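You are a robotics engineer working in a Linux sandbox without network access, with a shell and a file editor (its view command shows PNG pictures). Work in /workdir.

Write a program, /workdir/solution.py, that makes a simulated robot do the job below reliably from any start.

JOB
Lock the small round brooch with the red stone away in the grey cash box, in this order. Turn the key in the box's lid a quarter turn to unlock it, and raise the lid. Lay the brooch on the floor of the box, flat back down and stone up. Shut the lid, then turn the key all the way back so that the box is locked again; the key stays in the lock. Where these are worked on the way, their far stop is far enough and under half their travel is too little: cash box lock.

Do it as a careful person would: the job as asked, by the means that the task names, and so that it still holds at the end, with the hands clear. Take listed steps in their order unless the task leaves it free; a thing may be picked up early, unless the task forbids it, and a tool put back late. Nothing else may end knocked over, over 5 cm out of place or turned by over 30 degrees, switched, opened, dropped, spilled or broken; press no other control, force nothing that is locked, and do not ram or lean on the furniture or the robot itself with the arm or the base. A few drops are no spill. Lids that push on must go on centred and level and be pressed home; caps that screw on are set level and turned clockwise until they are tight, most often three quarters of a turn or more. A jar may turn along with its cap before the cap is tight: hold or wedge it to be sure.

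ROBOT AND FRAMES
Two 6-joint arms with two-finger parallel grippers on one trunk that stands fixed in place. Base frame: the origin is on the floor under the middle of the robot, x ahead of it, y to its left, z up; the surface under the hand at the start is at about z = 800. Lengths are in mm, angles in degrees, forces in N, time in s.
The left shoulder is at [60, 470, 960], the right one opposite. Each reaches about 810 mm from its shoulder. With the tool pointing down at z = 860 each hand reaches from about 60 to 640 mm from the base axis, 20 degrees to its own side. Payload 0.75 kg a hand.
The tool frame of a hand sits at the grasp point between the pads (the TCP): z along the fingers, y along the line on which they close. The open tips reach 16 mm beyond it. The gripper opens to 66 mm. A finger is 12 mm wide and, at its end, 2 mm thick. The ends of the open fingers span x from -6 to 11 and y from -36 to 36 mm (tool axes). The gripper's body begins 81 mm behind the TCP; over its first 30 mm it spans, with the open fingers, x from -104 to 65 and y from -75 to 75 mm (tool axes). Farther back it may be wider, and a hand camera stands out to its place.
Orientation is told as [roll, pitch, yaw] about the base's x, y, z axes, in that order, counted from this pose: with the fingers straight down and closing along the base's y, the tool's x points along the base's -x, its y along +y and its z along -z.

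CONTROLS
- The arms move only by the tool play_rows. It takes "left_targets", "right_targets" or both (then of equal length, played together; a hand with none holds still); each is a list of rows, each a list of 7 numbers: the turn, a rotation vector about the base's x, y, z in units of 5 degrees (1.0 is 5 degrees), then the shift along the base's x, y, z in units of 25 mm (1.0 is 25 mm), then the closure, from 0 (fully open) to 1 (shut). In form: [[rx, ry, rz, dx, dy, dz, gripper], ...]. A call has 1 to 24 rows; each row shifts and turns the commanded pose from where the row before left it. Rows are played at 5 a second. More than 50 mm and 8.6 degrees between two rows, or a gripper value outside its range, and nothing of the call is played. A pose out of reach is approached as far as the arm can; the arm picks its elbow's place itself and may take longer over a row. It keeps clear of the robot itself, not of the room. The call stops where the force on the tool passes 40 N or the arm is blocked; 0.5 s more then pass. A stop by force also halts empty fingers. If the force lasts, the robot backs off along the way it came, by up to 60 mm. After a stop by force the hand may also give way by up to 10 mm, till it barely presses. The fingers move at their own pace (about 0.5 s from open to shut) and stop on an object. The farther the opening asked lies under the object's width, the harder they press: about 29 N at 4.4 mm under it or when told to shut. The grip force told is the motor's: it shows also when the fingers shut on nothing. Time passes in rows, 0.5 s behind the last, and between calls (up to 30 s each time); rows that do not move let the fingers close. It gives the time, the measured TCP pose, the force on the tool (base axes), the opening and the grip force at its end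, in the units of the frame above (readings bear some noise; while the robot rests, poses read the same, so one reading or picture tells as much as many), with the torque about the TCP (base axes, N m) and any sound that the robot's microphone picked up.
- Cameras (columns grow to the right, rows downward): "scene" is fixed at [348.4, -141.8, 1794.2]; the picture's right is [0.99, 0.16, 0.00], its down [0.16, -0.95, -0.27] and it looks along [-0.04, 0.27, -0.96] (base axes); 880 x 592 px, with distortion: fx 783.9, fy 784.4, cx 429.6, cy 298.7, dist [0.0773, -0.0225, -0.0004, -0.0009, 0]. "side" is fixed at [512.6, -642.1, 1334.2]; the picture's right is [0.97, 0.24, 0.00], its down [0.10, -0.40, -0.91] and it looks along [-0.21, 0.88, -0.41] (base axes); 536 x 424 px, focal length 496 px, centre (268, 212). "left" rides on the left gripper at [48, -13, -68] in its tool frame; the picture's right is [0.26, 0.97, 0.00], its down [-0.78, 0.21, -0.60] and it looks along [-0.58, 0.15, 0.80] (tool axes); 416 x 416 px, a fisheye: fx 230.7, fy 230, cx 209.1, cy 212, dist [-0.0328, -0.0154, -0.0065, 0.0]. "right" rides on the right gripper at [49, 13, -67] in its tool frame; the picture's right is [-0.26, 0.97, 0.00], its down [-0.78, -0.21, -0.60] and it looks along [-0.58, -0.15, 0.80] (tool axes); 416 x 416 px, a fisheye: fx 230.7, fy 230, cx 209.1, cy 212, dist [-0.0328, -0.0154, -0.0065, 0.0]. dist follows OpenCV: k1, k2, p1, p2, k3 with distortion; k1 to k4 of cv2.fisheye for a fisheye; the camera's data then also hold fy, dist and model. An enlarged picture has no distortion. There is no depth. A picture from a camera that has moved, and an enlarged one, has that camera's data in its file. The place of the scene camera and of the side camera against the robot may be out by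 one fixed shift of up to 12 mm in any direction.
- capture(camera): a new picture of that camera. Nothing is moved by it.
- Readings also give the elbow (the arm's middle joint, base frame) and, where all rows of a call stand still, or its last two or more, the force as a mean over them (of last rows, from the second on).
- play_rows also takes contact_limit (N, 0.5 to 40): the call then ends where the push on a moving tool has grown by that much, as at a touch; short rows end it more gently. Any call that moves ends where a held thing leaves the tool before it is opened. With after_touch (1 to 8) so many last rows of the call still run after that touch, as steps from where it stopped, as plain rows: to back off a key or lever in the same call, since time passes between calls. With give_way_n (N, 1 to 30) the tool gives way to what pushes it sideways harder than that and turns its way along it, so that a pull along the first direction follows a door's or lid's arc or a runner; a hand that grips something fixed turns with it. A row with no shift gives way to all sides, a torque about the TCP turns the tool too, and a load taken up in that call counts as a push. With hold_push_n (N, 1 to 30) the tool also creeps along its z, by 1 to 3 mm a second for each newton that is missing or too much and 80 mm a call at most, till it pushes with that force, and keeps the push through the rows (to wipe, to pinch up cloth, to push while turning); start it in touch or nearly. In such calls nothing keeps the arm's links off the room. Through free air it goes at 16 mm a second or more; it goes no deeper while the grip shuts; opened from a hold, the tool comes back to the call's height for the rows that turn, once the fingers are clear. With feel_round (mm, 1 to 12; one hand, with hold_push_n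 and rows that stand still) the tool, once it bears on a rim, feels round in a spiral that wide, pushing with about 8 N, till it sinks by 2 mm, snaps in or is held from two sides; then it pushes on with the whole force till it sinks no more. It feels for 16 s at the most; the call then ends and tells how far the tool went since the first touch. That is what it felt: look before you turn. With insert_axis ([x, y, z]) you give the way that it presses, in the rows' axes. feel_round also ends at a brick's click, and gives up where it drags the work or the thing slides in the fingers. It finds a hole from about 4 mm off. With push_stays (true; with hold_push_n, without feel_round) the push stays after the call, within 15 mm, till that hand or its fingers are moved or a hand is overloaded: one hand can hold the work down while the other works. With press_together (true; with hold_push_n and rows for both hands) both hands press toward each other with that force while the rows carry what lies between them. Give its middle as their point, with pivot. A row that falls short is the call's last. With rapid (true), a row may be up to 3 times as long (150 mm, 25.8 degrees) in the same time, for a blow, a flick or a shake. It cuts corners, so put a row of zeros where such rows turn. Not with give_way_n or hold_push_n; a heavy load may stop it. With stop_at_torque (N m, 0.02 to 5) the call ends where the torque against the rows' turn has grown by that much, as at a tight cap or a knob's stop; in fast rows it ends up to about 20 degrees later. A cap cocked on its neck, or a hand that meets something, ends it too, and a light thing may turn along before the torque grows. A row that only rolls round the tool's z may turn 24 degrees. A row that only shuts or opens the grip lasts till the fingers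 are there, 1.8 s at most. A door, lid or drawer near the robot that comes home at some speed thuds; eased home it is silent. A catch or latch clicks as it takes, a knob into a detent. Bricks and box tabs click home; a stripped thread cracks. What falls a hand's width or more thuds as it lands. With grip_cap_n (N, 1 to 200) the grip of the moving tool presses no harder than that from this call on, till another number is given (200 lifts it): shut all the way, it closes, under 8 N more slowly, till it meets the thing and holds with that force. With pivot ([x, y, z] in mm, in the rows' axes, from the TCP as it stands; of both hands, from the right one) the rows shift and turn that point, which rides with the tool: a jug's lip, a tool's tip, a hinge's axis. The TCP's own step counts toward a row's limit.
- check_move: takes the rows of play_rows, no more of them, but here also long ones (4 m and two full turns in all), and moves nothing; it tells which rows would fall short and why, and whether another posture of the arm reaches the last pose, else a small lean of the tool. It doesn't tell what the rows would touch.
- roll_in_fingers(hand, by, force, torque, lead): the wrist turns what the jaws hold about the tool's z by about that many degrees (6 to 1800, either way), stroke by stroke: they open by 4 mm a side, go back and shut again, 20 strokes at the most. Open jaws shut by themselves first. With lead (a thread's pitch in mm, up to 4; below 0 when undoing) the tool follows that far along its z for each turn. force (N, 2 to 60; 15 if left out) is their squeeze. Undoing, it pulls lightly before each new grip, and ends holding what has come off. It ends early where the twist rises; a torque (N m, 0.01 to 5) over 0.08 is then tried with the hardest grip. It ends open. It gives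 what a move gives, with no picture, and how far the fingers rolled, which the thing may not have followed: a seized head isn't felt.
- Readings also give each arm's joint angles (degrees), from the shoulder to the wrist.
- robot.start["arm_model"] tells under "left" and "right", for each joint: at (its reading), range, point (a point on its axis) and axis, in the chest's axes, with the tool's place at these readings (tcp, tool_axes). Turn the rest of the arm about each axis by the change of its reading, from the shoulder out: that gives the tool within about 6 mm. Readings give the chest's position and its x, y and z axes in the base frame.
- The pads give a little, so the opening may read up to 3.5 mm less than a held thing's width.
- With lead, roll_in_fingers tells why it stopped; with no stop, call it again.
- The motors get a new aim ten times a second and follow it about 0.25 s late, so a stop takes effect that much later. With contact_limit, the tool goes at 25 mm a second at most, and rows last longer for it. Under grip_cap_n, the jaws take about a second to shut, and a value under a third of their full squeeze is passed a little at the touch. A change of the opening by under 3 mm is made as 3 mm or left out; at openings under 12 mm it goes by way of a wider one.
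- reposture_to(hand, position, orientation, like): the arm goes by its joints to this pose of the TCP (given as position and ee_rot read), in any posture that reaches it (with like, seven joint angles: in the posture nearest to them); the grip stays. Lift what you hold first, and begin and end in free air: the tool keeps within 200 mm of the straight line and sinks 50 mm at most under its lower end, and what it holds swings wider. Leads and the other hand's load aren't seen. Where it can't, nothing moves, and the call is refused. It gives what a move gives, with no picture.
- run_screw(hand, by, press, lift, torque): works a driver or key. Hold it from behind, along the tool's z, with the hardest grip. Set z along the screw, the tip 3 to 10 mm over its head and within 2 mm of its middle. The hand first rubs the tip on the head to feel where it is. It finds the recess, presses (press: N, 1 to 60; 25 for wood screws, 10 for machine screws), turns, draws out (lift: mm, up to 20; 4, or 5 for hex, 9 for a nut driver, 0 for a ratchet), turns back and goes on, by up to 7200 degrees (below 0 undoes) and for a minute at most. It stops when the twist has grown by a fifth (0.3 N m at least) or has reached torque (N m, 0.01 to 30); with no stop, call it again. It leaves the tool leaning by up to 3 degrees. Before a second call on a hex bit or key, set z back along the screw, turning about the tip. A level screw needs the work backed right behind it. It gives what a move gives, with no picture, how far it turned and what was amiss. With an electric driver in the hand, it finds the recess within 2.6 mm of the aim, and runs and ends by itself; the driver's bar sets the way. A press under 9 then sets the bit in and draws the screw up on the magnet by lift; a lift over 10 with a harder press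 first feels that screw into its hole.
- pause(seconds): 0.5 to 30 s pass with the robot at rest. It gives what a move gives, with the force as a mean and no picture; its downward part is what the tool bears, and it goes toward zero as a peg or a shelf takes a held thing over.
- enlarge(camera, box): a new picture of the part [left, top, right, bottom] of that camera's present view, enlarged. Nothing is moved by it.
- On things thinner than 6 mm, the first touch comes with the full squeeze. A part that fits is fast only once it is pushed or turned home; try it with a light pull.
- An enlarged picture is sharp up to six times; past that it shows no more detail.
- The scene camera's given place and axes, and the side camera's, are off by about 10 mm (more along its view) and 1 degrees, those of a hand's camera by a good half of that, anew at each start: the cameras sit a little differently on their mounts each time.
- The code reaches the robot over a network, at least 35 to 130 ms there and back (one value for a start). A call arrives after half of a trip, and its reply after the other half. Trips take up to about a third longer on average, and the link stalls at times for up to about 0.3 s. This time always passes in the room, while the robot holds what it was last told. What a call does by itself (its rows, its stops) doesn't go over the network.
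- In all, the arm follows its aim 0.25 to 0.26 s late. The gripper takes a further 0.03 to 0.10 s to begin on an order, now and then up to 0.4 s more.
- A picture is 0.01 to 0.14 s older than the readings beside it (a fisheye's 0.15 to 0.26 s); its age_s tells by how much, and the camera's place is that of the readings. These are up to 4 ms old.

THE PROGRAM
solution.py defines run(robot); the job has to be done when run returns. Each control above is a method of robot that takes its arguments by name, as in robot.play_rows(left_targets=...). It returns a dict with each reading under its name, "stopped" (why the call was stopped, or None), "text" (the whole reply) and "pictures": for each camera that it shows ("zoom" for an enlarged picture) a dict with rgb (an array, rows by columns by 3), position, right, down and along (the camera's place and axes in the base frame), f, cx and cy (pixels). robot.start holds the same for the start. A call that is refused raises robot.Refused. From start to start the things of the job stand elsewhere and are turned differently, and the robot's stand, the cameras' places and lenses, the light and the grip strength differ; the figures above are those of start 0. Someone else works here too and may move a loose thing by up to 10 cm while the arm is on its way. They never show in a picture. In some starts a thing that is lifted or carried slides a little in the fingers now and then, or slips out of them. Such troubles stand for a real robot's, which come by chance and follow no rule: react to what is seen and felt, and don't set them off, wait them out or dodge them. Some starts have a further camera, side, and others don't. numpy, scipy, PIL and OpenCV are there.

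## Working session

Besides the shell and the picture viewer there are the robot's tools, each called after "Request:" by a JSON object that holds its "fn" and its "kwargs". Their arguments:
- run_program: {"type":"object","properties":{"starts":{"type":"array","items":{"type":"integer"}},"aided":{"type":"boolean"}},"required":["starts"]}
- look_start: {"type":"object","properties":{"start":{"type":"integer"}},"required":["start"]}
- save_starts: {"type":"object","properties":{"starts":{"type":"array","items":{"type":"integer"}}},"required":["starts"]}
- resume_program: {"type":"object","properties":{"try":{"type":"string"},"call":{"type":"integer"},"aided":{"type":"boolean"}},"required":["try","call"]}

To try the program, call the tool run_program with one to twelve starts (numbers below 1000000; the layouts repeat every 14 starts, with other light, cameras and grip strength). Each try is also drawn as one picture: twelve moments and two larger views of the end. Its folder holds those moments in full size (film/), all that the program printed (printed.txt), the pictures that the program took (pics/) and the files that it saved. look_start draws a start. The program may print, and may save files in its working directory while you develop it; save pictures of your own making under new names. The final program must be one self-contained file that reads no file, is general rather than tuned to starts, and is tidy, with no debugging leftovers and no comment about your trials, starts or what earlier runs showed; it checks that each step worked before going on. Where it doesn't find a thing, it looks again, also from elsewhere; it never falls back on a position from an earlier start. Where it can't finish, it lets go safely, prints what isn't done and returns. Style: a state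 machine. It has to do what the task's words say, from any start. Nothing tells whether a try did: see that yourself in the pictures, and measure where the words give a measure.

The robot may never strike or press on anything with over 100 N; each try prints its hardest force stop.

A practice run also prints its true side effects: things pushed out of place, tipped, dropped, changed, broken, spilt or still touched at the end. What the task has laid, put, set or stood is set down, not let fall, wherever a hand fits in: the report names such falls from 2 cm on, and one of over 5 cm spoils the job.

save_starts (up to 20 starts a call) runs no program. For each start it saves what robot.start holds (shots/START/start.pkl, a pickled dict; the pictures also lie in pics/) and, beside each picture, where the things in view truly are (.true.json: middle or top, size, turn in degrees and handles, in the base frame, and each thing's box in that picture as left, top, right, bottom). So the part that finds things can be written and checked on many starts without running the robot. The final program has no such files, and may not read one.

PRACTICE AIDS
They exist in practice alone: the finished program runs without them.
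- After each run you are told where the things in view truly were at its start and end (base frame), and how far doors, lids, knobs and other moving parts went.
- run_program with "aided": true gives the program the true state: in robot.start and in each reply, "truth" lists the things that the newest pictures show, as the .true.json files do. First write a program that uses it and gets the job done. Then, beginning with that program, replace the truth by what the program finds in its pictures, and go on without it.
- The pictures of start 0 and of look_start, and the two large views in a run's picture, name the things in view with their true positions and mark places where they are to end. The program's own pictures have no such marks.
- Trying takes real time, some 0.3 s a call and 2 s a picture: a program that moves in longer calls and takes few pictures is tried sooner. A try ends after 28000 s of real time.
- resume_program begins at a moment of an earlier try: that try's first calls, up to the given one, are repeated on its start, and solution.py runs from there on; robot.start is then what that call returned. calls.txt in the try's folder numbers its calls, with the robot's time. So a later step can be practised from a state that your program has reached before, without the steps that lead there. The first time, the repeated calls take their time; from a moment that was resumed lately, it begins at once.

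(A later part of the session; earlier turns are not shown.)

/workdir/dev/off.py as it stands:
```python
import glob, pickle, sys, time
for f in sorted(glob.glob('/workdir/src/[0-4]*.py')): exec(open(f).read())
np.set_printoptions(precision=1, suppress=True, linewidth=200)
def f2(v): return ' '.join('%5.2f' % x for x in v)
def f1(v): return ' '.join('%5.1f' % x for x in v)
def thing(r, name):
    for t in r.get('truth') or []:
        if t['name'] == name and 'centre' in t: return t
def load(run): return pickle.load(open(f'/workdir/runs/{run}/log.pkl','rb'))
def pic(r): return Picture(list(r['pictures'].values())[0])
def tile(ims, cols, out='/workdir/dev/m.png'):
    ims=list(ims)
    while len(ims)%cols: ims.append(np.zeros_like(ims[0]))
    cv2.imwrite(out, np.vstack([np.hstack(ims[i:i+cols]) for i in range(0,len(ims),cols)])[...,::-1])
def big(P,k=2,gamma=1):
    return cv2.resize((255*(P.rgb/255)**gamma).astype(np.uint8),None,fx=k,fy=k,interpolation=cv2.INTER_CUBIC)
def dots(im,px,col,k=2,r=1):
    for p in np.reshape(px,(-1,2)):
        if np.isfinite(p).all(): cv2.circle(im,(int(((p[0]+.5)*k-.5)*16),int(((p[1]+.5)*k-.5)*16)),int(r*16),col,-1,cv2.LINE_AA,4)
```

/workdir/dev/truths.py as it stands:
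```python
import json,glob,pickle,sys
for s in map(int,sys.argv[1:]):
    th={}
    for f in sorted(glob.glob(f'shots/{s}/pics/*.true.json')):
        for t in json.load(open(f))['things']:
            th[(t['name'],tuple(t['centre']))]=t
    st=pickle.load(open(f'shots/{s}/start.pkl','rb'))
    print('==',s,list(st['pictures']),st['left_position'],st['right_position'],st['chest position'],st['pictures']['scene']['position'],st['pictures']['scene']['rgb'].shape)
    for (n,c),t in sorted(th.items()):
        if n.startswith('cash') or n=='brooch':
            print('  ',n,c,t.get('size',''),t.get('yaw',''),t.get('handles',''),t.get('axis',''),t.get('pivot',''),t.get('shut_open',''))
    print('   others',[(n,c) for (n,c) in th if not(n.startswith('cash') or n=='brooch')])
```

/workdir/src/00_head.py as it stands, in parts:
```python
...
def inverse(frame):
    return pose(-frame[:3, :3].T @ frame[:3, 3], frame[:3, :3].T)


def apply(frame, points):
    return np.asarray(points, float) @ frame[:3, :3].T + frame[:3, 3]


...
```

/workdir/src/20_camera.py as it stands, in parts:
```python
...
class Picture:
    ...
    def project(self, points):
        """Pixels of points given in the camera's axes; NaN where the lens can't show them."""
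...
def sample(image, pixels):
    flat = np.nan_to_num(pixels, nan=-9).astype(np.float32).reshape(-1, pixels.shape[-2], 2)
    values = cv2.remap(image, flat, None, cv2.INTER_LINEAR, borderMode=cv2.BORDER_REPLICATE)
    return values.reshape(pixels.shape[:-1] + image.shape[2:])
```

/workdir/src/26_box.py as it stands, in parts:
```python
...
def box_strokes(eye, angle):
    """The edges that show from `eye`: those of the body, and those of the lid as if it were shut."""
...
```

View /workdir/start0/pics/000_scene.png

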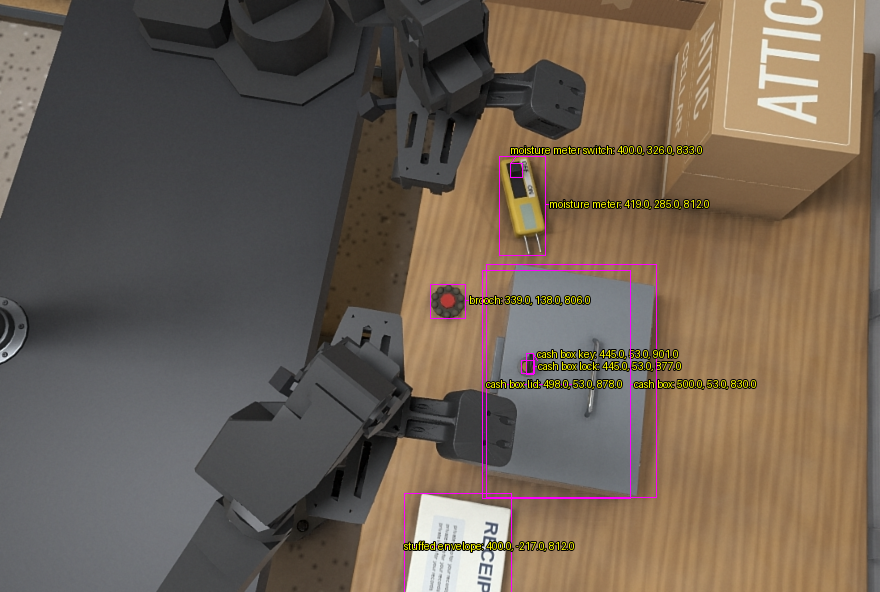

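View /workdir/dev/m.png

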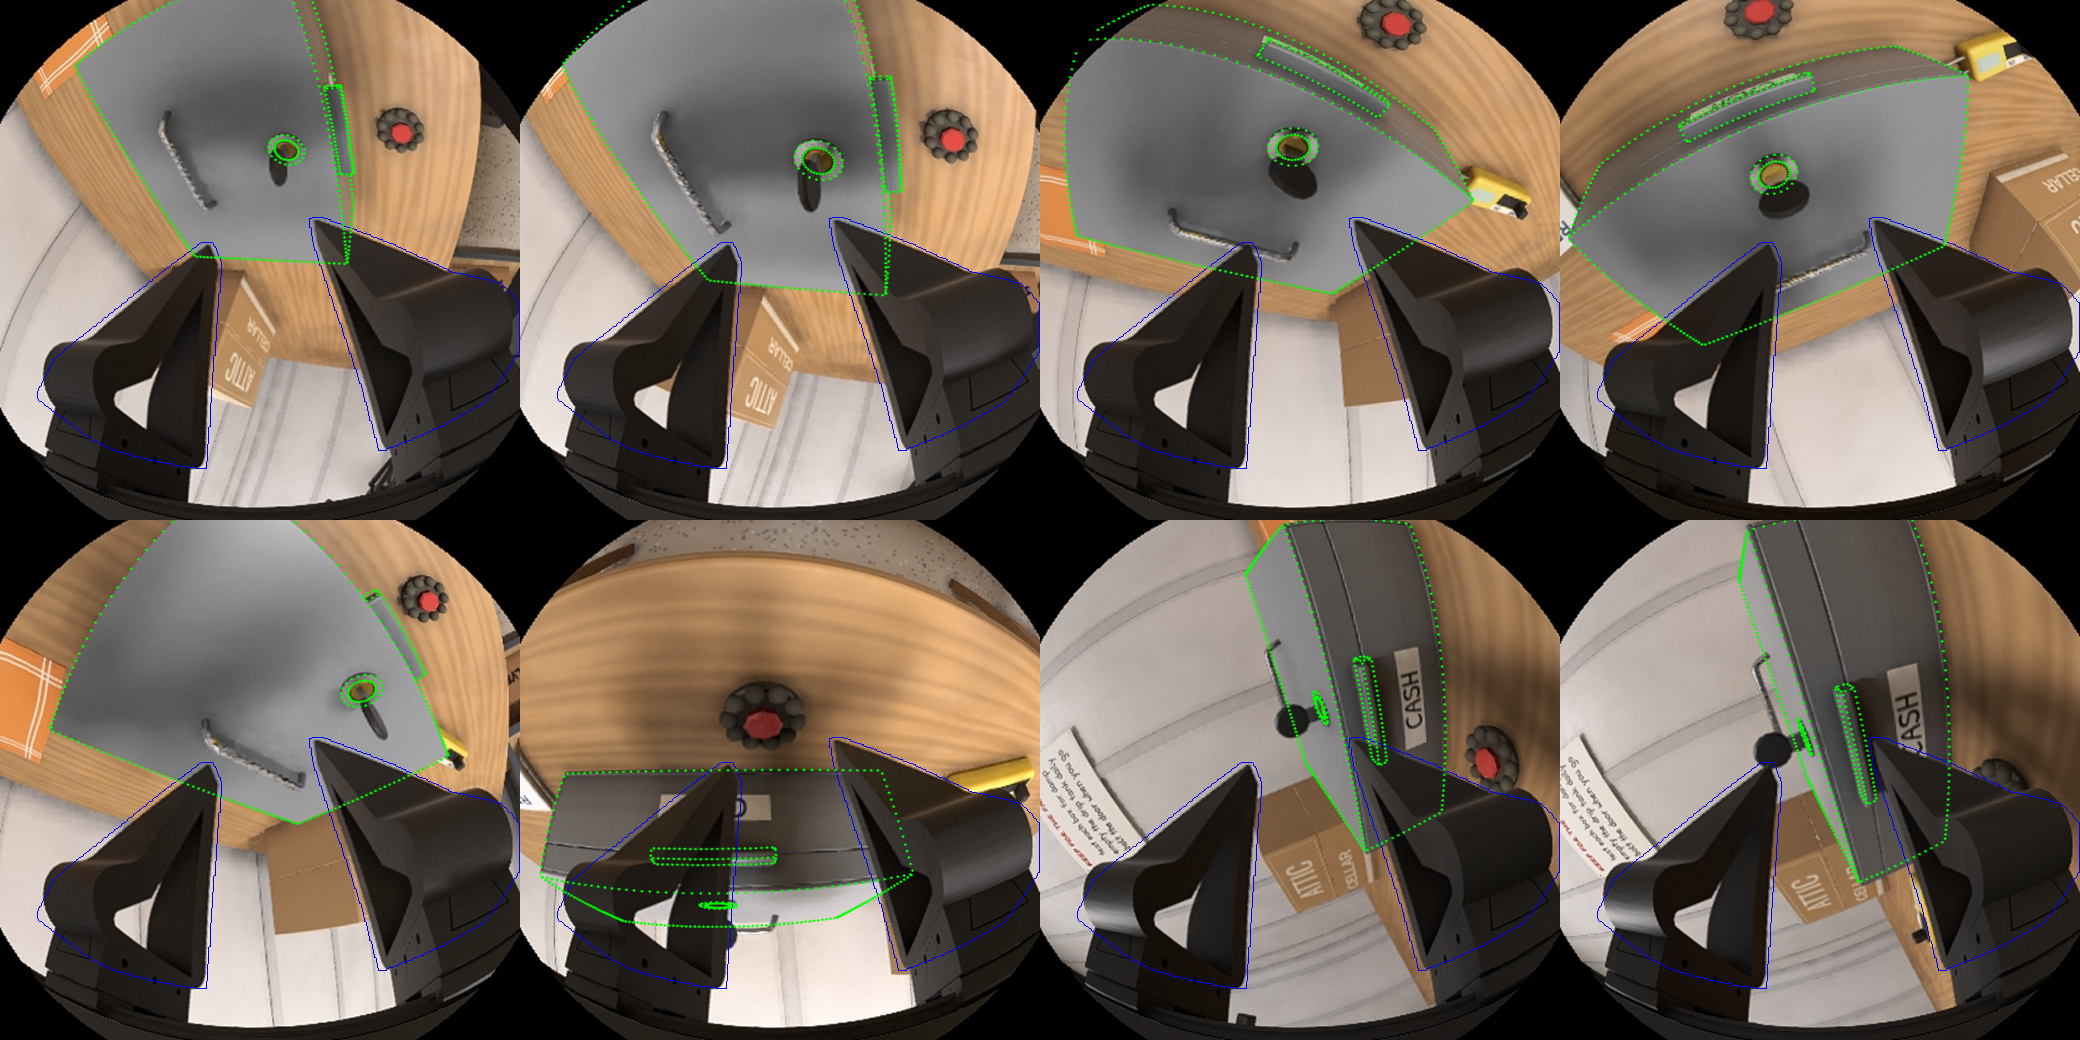

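```bash
cd /workdir && python3 dev/truths.py 0 | cut -c1-600; python3 - <<'E'
import json,glob,pickle
for s in range(14):
    th={}
    for f in sorted(glob.glob(f'shots/{s}/pics/*.true.json')):
        for t in json.load(open(f))['things']: th[t['name']]=t
    st=pickle.load(open(f'shots/{s}/start.pkl','rb'))
    print(s, th['cash box']['centre'], th['cash box'].get('yaw'), th.get('brooch',{}).get('centre'), list(st['pictures']), st['pictures']['scene']['position'], st['pictures']['scene']['rgb'].shape, st['pictures']['scene']['f'])
E
time python3 dev/t4.py 011_start4
```

```text
== 0 ['scene', 'right', 'left', 'side'] [302.6, 185.1, 1137.3] [283.0, -66.1, 1136.4] [0.0, -0.1, 960.0] [ 348.4 -141.8 1794.2] (592, 880, 3)
   brooch (339.0, 138.0, 806.0) [44.0, 42.0, 13.0] 132.0    
   cash box (500.0, 53.0, 830.0) [250.0, 170.0, 60.0] -90.0    
   cash box key (445.0, 53.0, 901.0) [24.0, 4.0, 32.0] 90.0    
   cash box lid (498.0, 53.0, 878.0)   [[408.0, 53.0, 865.0]] [0.0, 1.0, 0.0] [587.0, 53.0, 861.0] [0.0, 100.0]
   cash box lock (445.0, 53.0, 877.0)   [[445.0, 53.0, 904.0]] [0.0, 0.0, -1.0] [445.0, 53.0, 885.0] [0.0, 90.0]
   others [('moisture meter switch', (400.0, 326.0, 833.0)), ('moisture meter', (419.0, 285.0, 812.0)), ('stuffed envelope', (400.0, -217.0, 812.0)), ('stuffed envelope', (400.0, -217.0, 804.0))]
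0 [500.0, 53.0, 830.0] -90.0 [339.0, 138.0, 806.0] ['scene', 'right', 'left', 'side'] [ 348.4 -141.8 1794.2] (592, 880, 3) 783.9
1 [550.0, -124.0, 830.0] -90.0 [413.0, -96.0, 806.0] ['scene', 'right', 'left', 'side'] [ 115.7   40.5 1761. ] (592, 880, 3) 783.9
2 [550.0, 72.0, 830.0] -90.0 [388.0, 10.0, 806.0] ['scene', 'right', 'left', 'side'] [ 310.6   24.7 1808.8] (592, 880, 3) 783.9
3 [500.0, -38.0, 830.0] -90.0 [300.0, -54.0, 806.0] ['scene', 'right', 'left', 'side'] [ 235.8   53.9 1822.3] (592, 880, 3) 783.9
4 [500.0, -140.0, 830.0] -90.0 [337.0, -248.0, 806.0] ['scene', 'right', 'left', 'side'] [  24.8   85.7 1859.5] (592, 880, 3) 687.9
5 [500.0, -67.0, 830.0] -90.0 [330.0, -143.0, 806.0] ['scene', 'right', 'left', 'side'] [ 154.2   51.1 1900.4] (592, 880, 3) 693.8
6 [500.0, 105.0, 830.0] -90.0 [362.0, 140.0, 806.0] ['scene', 'right', 'left', 'side'] [  23.4   -9.2 2186.9] (592, 880, 3) 783.9
7 [500.0, -150.0, 830.0] -90.0 [329.0, -102.0, 806.0] ['scene', 'right', 'left', 'side'] [  66.1  152.6 1914. ] (592, 880, 3) 763.8
8 [500.0, -152.0, 830.0] -90.0 [347.0, -123.0, 806.0] ['scene', 'right', 'left', 'side'] [ 362.5  -82.8 1940.8] (592, 880, 3) 783.9
9 [500.0, -115.0, 830.0] -90.0 [359.0, -101.0, 806.0] ['scene', 'right', 'left', 'side'] [ 255.    21.1 1806.8] (592, 880, 3) 783.9
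10 [546.0, 20.0, 830.0] -90.0 [331.0, -62.0, 806.0] ['scene', 'right', 'left', 'side'] [ -89.   -37.7 2099.5] (592, 880, 3) 783.9
11 [532.0, -30.0, 830.0] -90.0 [322.0, -35.0, 806.0] ['scene', 'right', 'left', 'side'] [ -26.7 -174.6 2114.6] (592, 880, 3) 783.9
12 [550.0, 55.0, 830.0] -90.0 [402.0, -19.0, 806.0] ['scene', 'right', 'left', 'side'] [ 271.1  -55.6 1794.3] (592, 880, 3) 783.9
13 [550.0, 82.0, 830.0] -90.0 [361.0, 65.0, 806.0] ['scene', 'right', 'left', 'side'] [ 339.6  -95.3 1805.9] (592, 880, 3) 783.9
010_start10 [array([-5.1, -8.2, 95.6]), array([-5.1, -7.9, 95. ]), array([-5.1, -8.1, 95.6]), array([-5.1, -8.4, 95.9]), array([-5.1, -8.1, 95.6])]
  hi      313 0.95  -0.2  -2.7   6.0  -0.6   0.8   0.8  q  46.2  31.9  60.1   0.1  62.5 136.5
  key90   185 0.97  -0.6  -3.2   5.6  -0.5   0.2   0.9  q  46.2  40.4  53.0  -0.1  61.8 136.6
  key45   251 0.90  -2.1  -2.7   4.7  -0.4   0.6   1.0  q  46.3  40.2  53.6   0.1  61.4  91.1
  key0    283 0.90  -2.9  -0.3   3.1  -0.6   0.5   0.8  q  46.3  40.2  53.2  -0.2  61.5  46.4
  mid     189 0.93  -2.9   2.2   1.7  -0.8  -0.5   0.8  q  37.7  38.9  55.7  10.3  62.6 -25.3
  brooch  103 0.90  -4.8  -0.0   1.3  -1.5   0.2   1.1  q  69.7  44.3  60.2 -16.9  63.0  55.8
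  tab     230 0.78  -6.8   0.3   4.7  -0.6   1.0   0.8  q  71.2  34.9  95.4 -88.4  65.0  36.8
  tab     264 0.79  -7.5   1.8   3.1  -0.9   0.7   0.2  q  68.8  39.2  93.7 -91.2  62.8  40.3
  a45     159 0.95  -1.5   2.7   2.3  -1.0  -0.2   0.5  q  49.6  32.5  64.5 -30.4  54.2 -38.5
010_start1 [array([  0.8,  -4.3, 103.5]), array([  0.9,  -3.8, 100.8]), array([  0.8,  -4.2, 103.2]), array([  0.8,  -4.3, 103.5]), array([  0.8,  -4.2, 103.5])]
  hi      243 0.92  -0.4  -2.0   3.8  -1.2  -0.5  -0.1  q  38.2  17.6  82.9   0.5  54.0 -52.2
  key90   224 0.93  -1.5  -1.1   2.4  -1.1  -0.9  -0.0  q  38.5  24.9  79.5  -0.3  50.6 -51.1
  key45   284 0.92  -3.0   0.4   2.1  -0.8  -0.4   0.1  q  38.5  25.1  79.0  -0.1  51.0  -6.2
  key0    295 0.90  -4.6   3.6   2.5  -0.5  -0.4   0.2  q  38.5  25.0  79.2   0.1  51.0  38.4
  mid     206 0.97  -3.3  -0.9   0.4  -1.4  -0.7  -0.0  q  27.5  27.4  75.9  15.9  56.1 -38.8
  brooch  103 0.68  -7.6   1.6   3.9   0.9   0.6   1.3  q  52.5  25.5  94.7 -15.5  43.7  42.1
  tab     252 0.81  -8.3   7.5   7.3  -0.1   0.4   0.6  q  65.1  22.4 119.3 -98.5  61.4  50.4
  tab     250 0.74  -9.7   3.5   5.3   0.2  -0.1   1.4  q  62.3  28.3 117.4 -103.3  60.6  54.9
  a45     188 0.95  -1.2   1.0   4.8  -0.8  -1.2   0.1  q  40.3  18.1  87.9 -29.1  41.7 -43.3
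011_start2 [array([  1.2, -13. , 103.2]), array([  1.1, -11.9,  99.1]), array([  1.2, -12.7, 103. ]), array([  1.3, -12.9, 103.3]), array([  1.2, -12.7, 102.9])]
  hi      315 0.95   0.3  -1.7   5.4  -1.2   1.4   2.4  q  42.4  24.1  73.1   0.3  57.5 132.1
  key90   183 0.95   0.1  -2.1   4.3  -1.1   1.1   2.4  q  42.4  31.9  67.7   0.2  55.5 132.4
  key45   233 0.85  -1.7  -1.4   4.3  -0.9   1.6   2.4  q  42.3  32.0  67.5   0.2  55.8  87.3
  key0    268 0.85  -2.2   0.7   3.1  -0.8   1.6   2.3  q  42.3  32.0  67.6   0.3  55.5  42.0
  mid     185 0.91  -2.6   3.4   1.9  -0.7   0.5   2.4  q  32.6  32.9  66.5  13.3  58.9 -32.3
  brooch  110 0.78  -4.7   2.5   2.3  -1.6   1.3   2.7  q  61.0  35.4  77.4 -15.8  52.9  48.6
  tab     230 0.76  -5.6   4.6   5.0  -1.9   1.2   2.0  q  68.3  28.4 108.1 -93.4  62.9  44.0
  tab     257 0.76  -6.5   5.6   3.2  -2.1   0.5   1.5  q  65.8  33.5 106.2 -97.4  61.5  47.9
  a45     187 0.94   0.5   4.1   3.0  -1.5   0.7   2.4  q  45.2  25.0  78.2 -30.4  47.4 -40.1
011_start4 [array([-0.2, -6.5, 86.5]), array([ 0.3, -5.5, 82.5]), array([-0.1, -6.4, 86.5]), array([-0.1, -6.5, 86.5]), array([-0.2, -6.4, 86.6])]
  hi      214 0.89   1.7  -7.0  -0.4  -2.6   0.9   1.2  q  40.5   8.3  96.8   0.0  50.0 -49.7
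  key90   148 0.94   1.5  -6.1  -1.4  -2.6   0.6   1.3  q  40.6  15.8  93.5  -0.0  45.7 -49.6
  key45   234 0.86  -0.5  -5.0  -1.7  -2.3   0.8   1.2  q  40.6  15.7  93.5  -0.2  45.5  -4.1
  key0    258 0.84  -1.7  -2.3  -1.3  -2.1   0.6   1.1  q  40.6  15.9  93.4  -0.1  45.7  41.3
  mid     185 0.96  -2.6  -4.0  -2.2  -2.2   0.8   1.6  q  28.6  17.5  91.4  16.5  50.5 -39.6
  brooch  164 0.93  -6.3  -6.1   2.0  -2.1   0.7   1.9  q  45.9  -0.2 133.5 -17.7  29.7  40.1
  tab     202 0.78  12.3   1.5  11.2  -1.3  -1.1  -0.2  q  72.0  18.3 126.9 -94.6  65.9  53.9
  tab     224 0.74   0.2  -2.9  10.7  -1.4  -1.4   0.0  q  68.8  24.5 125.8 -99.7  64.8  59.3
  a45     129 0.97   3.6  -6.1   1.2  -2.6  -0.2   0.2  q  43.4   9.5 100.5 -33.3  40.2 -36.7
011_start6 [array([ 0.5, -9.7, 94.8]), array([ 0.1, -9.2, 92.8]), array([ 0.5, -9.8, 95.4]), array([ 0.5, -9.9, 95.4]), array([ 0.4, -9.8, 95.2])]
  hi      351 0.98   1.8   4.8  -0.1  -0.5   2.4   1.8  q  43.5  12.6  90.7   0.1  51.7 133.6
  key90   166 0.94   3.1   5.3   1.2  -0.6   3.1   2.0  q  43.4  20.2  86.5   0.7  48.3 132.8
  key45   231 0.85   2.0   6.0   0.9  -0.8   3.6   1.9  q  43.6  20.1  86.8  -0.3  48.1  88.6
  key0    270 0.86   1.0   7.8   0.4  -0.9   3.8   1.7  q  43.4  20.3  87.0  -0.1  48.1  43.5
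  mid     190 0.95   0.3   7.3   0.9  -1.5   3.1   1.2  q  32.6  20.7  86.5  14.2  51.2 -34.1
  brooch  134 0.69  16.7  -8.3 -24.0  -1.2   0.3  -0.8  q  54.7  15.4 111.4 -18.6  38.1  47.9
  tab     138 0.51   9.0  20.5  -3.5   1.2  -1.8   5.1  q  73.8  22.4 119.2 -91.2  66.8  49.7
  tab     186 0.62  -9.6   1.4   7.2  -0.3  -8.1  -2.1  q  70.8  28.0 117.9 -95.8  65.2  53.7
  a45     132 0.99   4.3  16.6  -4.2  -0.6   2.2   3.1  q  46.7  13.8  94.5 -34.6  43.0 -33.9
011_start11 [array([ -1.1, -10.1,  84.2]), array([-0.8, -9.7, 82.5]), array([ -1.1, -10.1,  84.1]), array([ -1.1, -10.1,  84.3]), array([ -1.1, -10.1,  84.3])]
  hi      214 0.91   2.1  -6.6  -1.7  -3.9  -1.0   3.3  q  46.7  27.6  67.6  -0.3  59.7 -43.1
  key90   144 0.94   1.8  -6.4  -1.9  -3.6  -1.4   3.2  q  46.6  35.9  60.4  -0.1  59.0 -43.6
  key45   226 0.88  -0.4  -5.0  -0.7  -3.9  -1.1   3.1  q  46.5  35.7  61.2   0.1  57.9   1.0
  key0    235 0.84  -1.3  -2.1  -0.9  -4.1  -1.3   2.9  q  46.6  35.9  60.6  -0.1  58.4  46.8
  mid     173 0.97  -2.2  -3.8  -3.1  -3.7  -1.3   3.5  q  37.6  35.0  62.7  11.1  59.5 -26.4
  brooch  177 0.78  -7.7  -1.5   4.4  -3.7  -2.1   2.1  q  66.6  26.5  92.3 -19.5  48.2  58.1
  tab     196 0.76   0.1   5.0  13.9  -2.9  -3.3   1.5  q  72.5  32.9  98.9 -88.2  65.8  38.9
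  tab     192 0.74   5.0   5.8  15.2  -3.5  -3.0   3.4  q  70.0  37.6  97.6 -91.3  64.1  42.1
  a45     114 0.97   4.6  -4.4   3.9  -4.3  -1.2   2.1  q  50.2  28.8  70.8 -31.6  52.3 -36.4
real	0m17.453s
user	0m17.083s
sys	0m0.586s
```

```bash
cd /workdir && cat > dev/t5.py <<'E'
exec(open('dev/off.py').read())
D=pickle.load(open('dev/D.pkl','rb'))
ims=[]
for run,t,c,r,true in D:
    if t=='tab' and run in sys.argv[1:]:
        P=pic(r); k=3; im=big(P,k,0.6)
        b,l=box_strokes(c[:3,3],0); dots(im,P.project(apply(inverse(c),np.concatenate([b,l])[:,0])),(0,255,0),k,1)
        ims.append(im[:900,100:1100])
tile(ims[::2],2)
E
python3 dev/t5.py 011_start4 011_start6 011_start11 010_start10
```

```text
(no output)
```

View /workdir/dev/m.png

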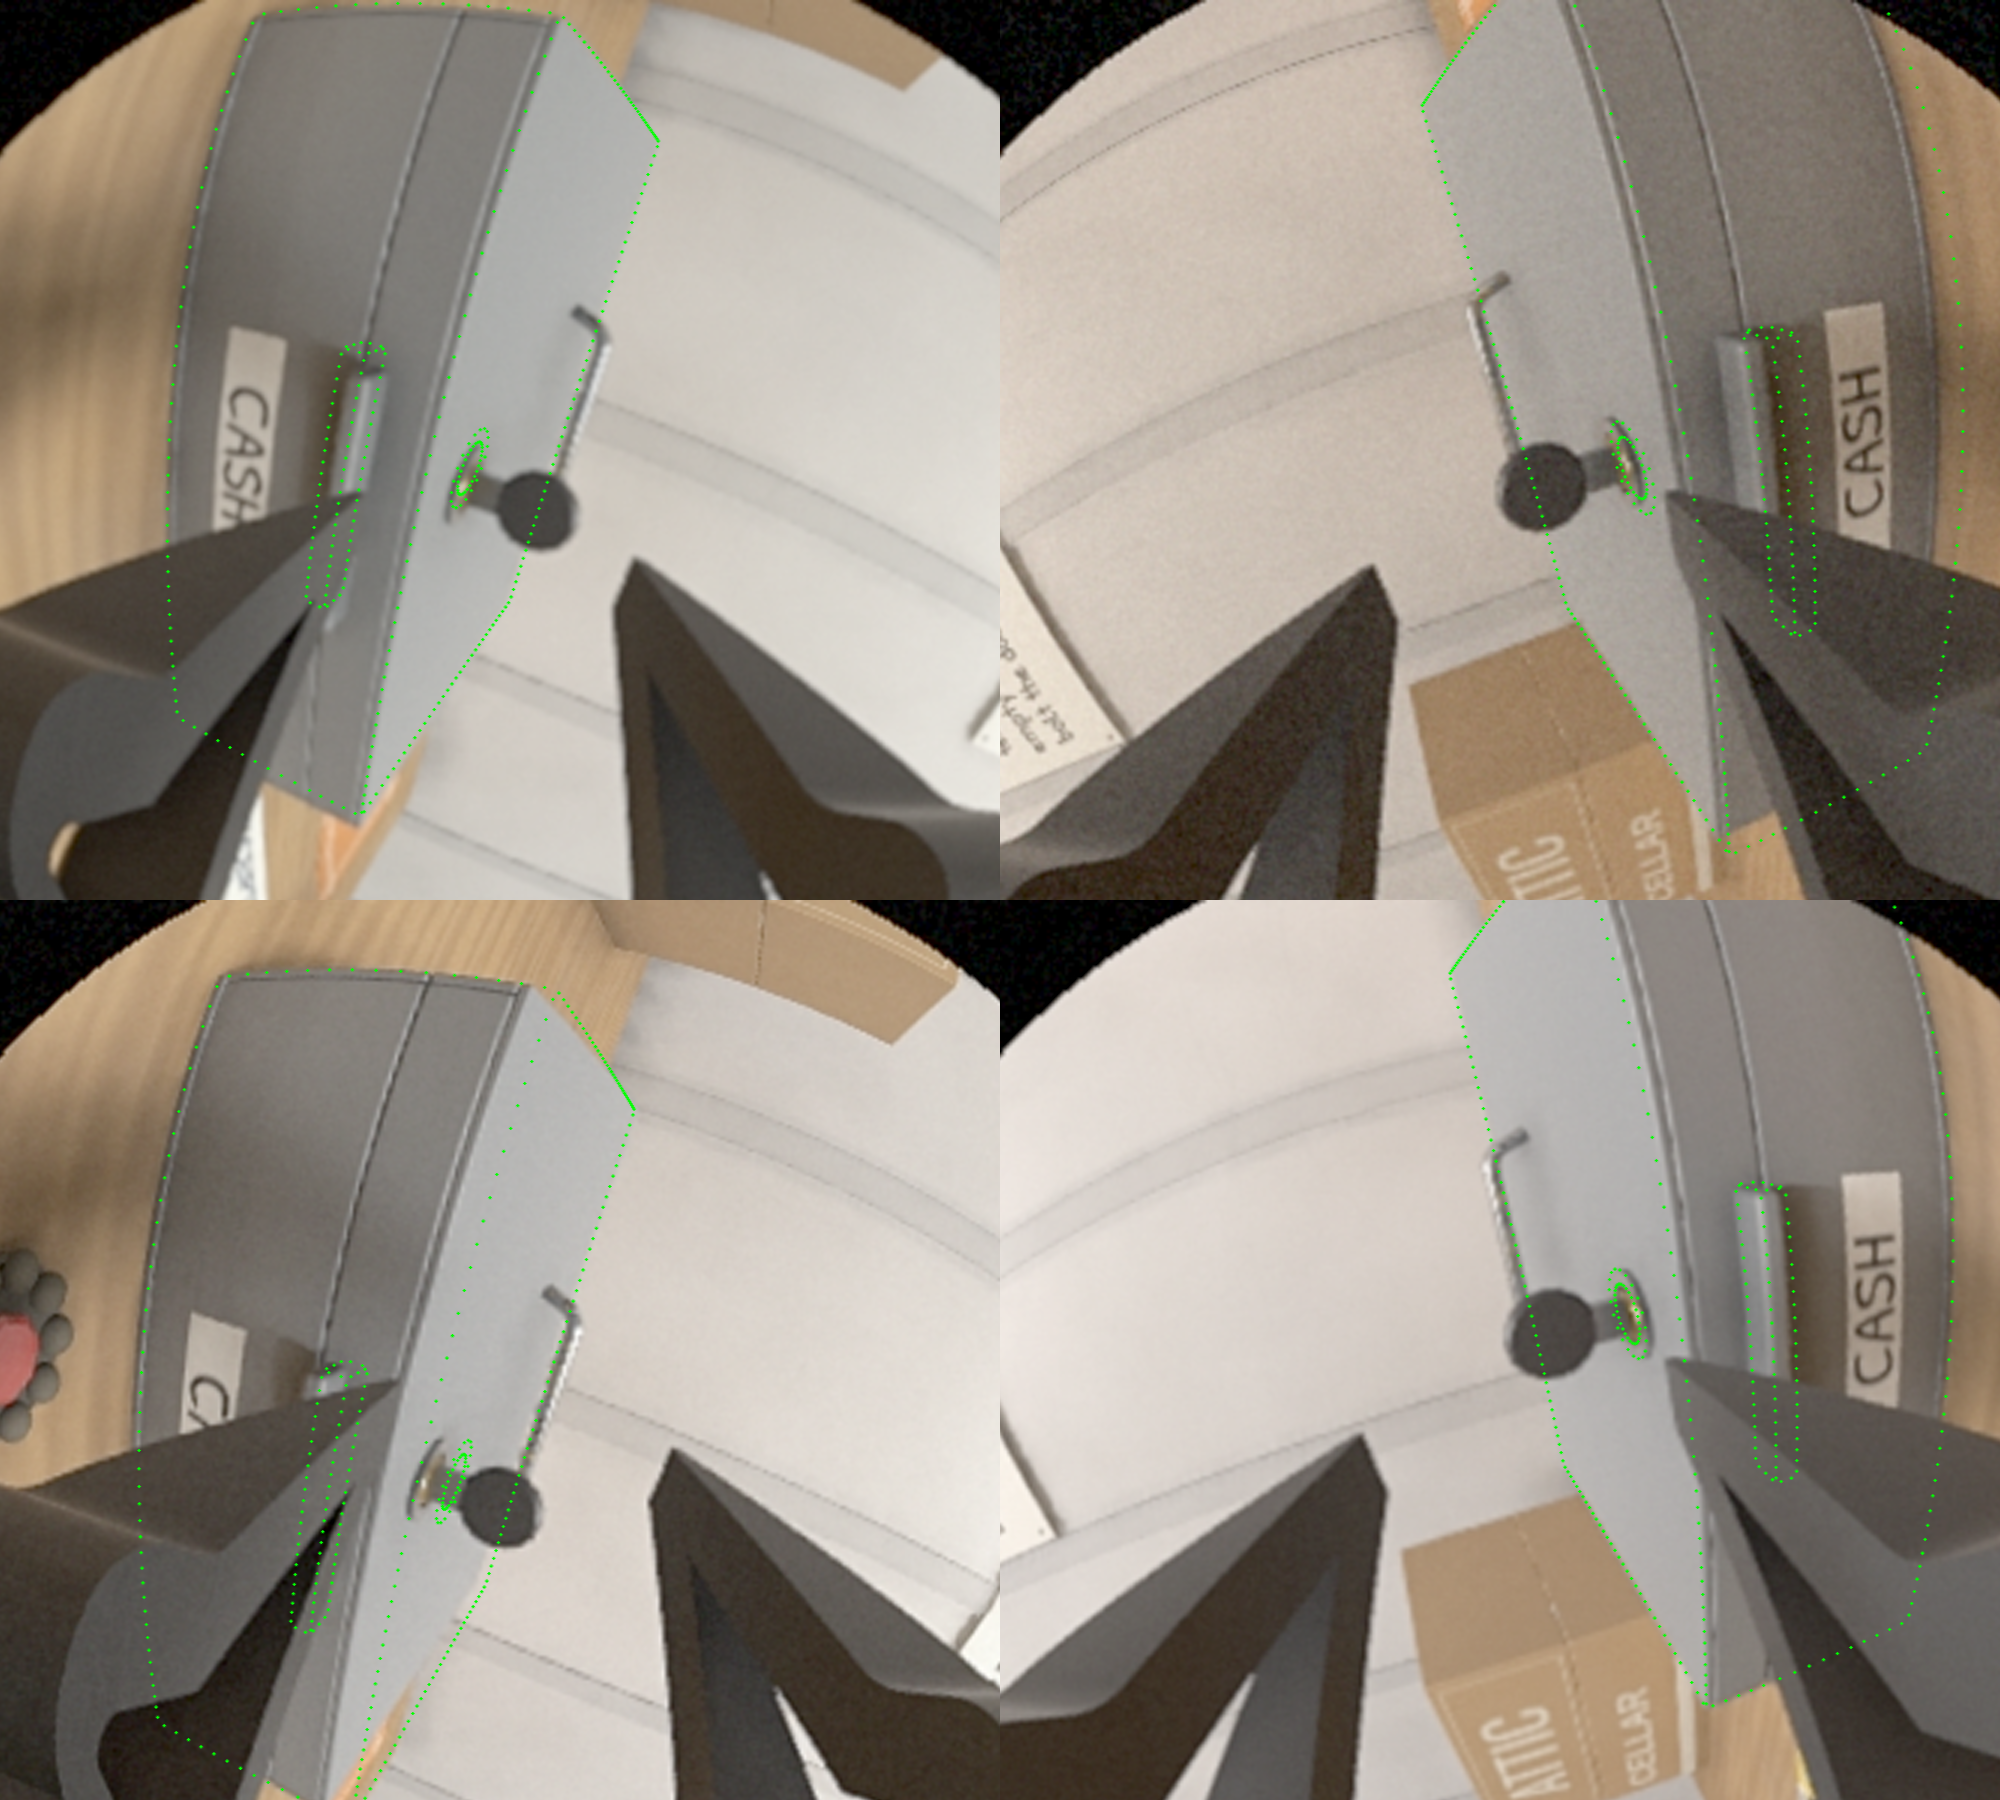

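```bash
cd /workdir && cat > dev/t6.py <<'E'
exec(open('dev/off.py').read())
D=pickle.load(open('dev/D.pkl','rb'))
ims=[]
for X,z0,z1 in ((-85,-5,90),(-55,80,125),(0,80,110)):
  row=[]
  for run,t,c,r,true in D:
    if t=='tab' and run in ('010_start10','010_start1','011_start2') and r['read'][2,3]>905:
        P=pic(r); k=5
        y,z=np.meshgrid(np.arange(60,-60,-1/k),np.arange(z1,z0,-1/k))
        px=P.project(apply(inverse(c),np.stack([0*y+X,y,z],-1)))
        im=(255*(sample(P.rgb,px)/255)**.7).astype(np.uint8).copy()
        for yy in range(-50,60,10): cv2.line(im,(int((60-yy)*k),0),(int((60-yy)*k),2000),(0,255,0) if yy else (255,0,0),1)
        for zz in range(0,130,10): cv2.line(im,(0,int((z1-zz)*k)),(2000,int((z1-zz)*k)),(0,255,0),1); cv2.putText(im,str(zz),(0,int((z1-zz)*k)),0,.5,(255,255,0))
        row.append(im)
  ims.append(np.hstack(row))
cv2.imwrite('dev/m.png',np.vstack(ims)[...,::-1])
E
python3 dev/t6.py
```

```text
(no output)
```

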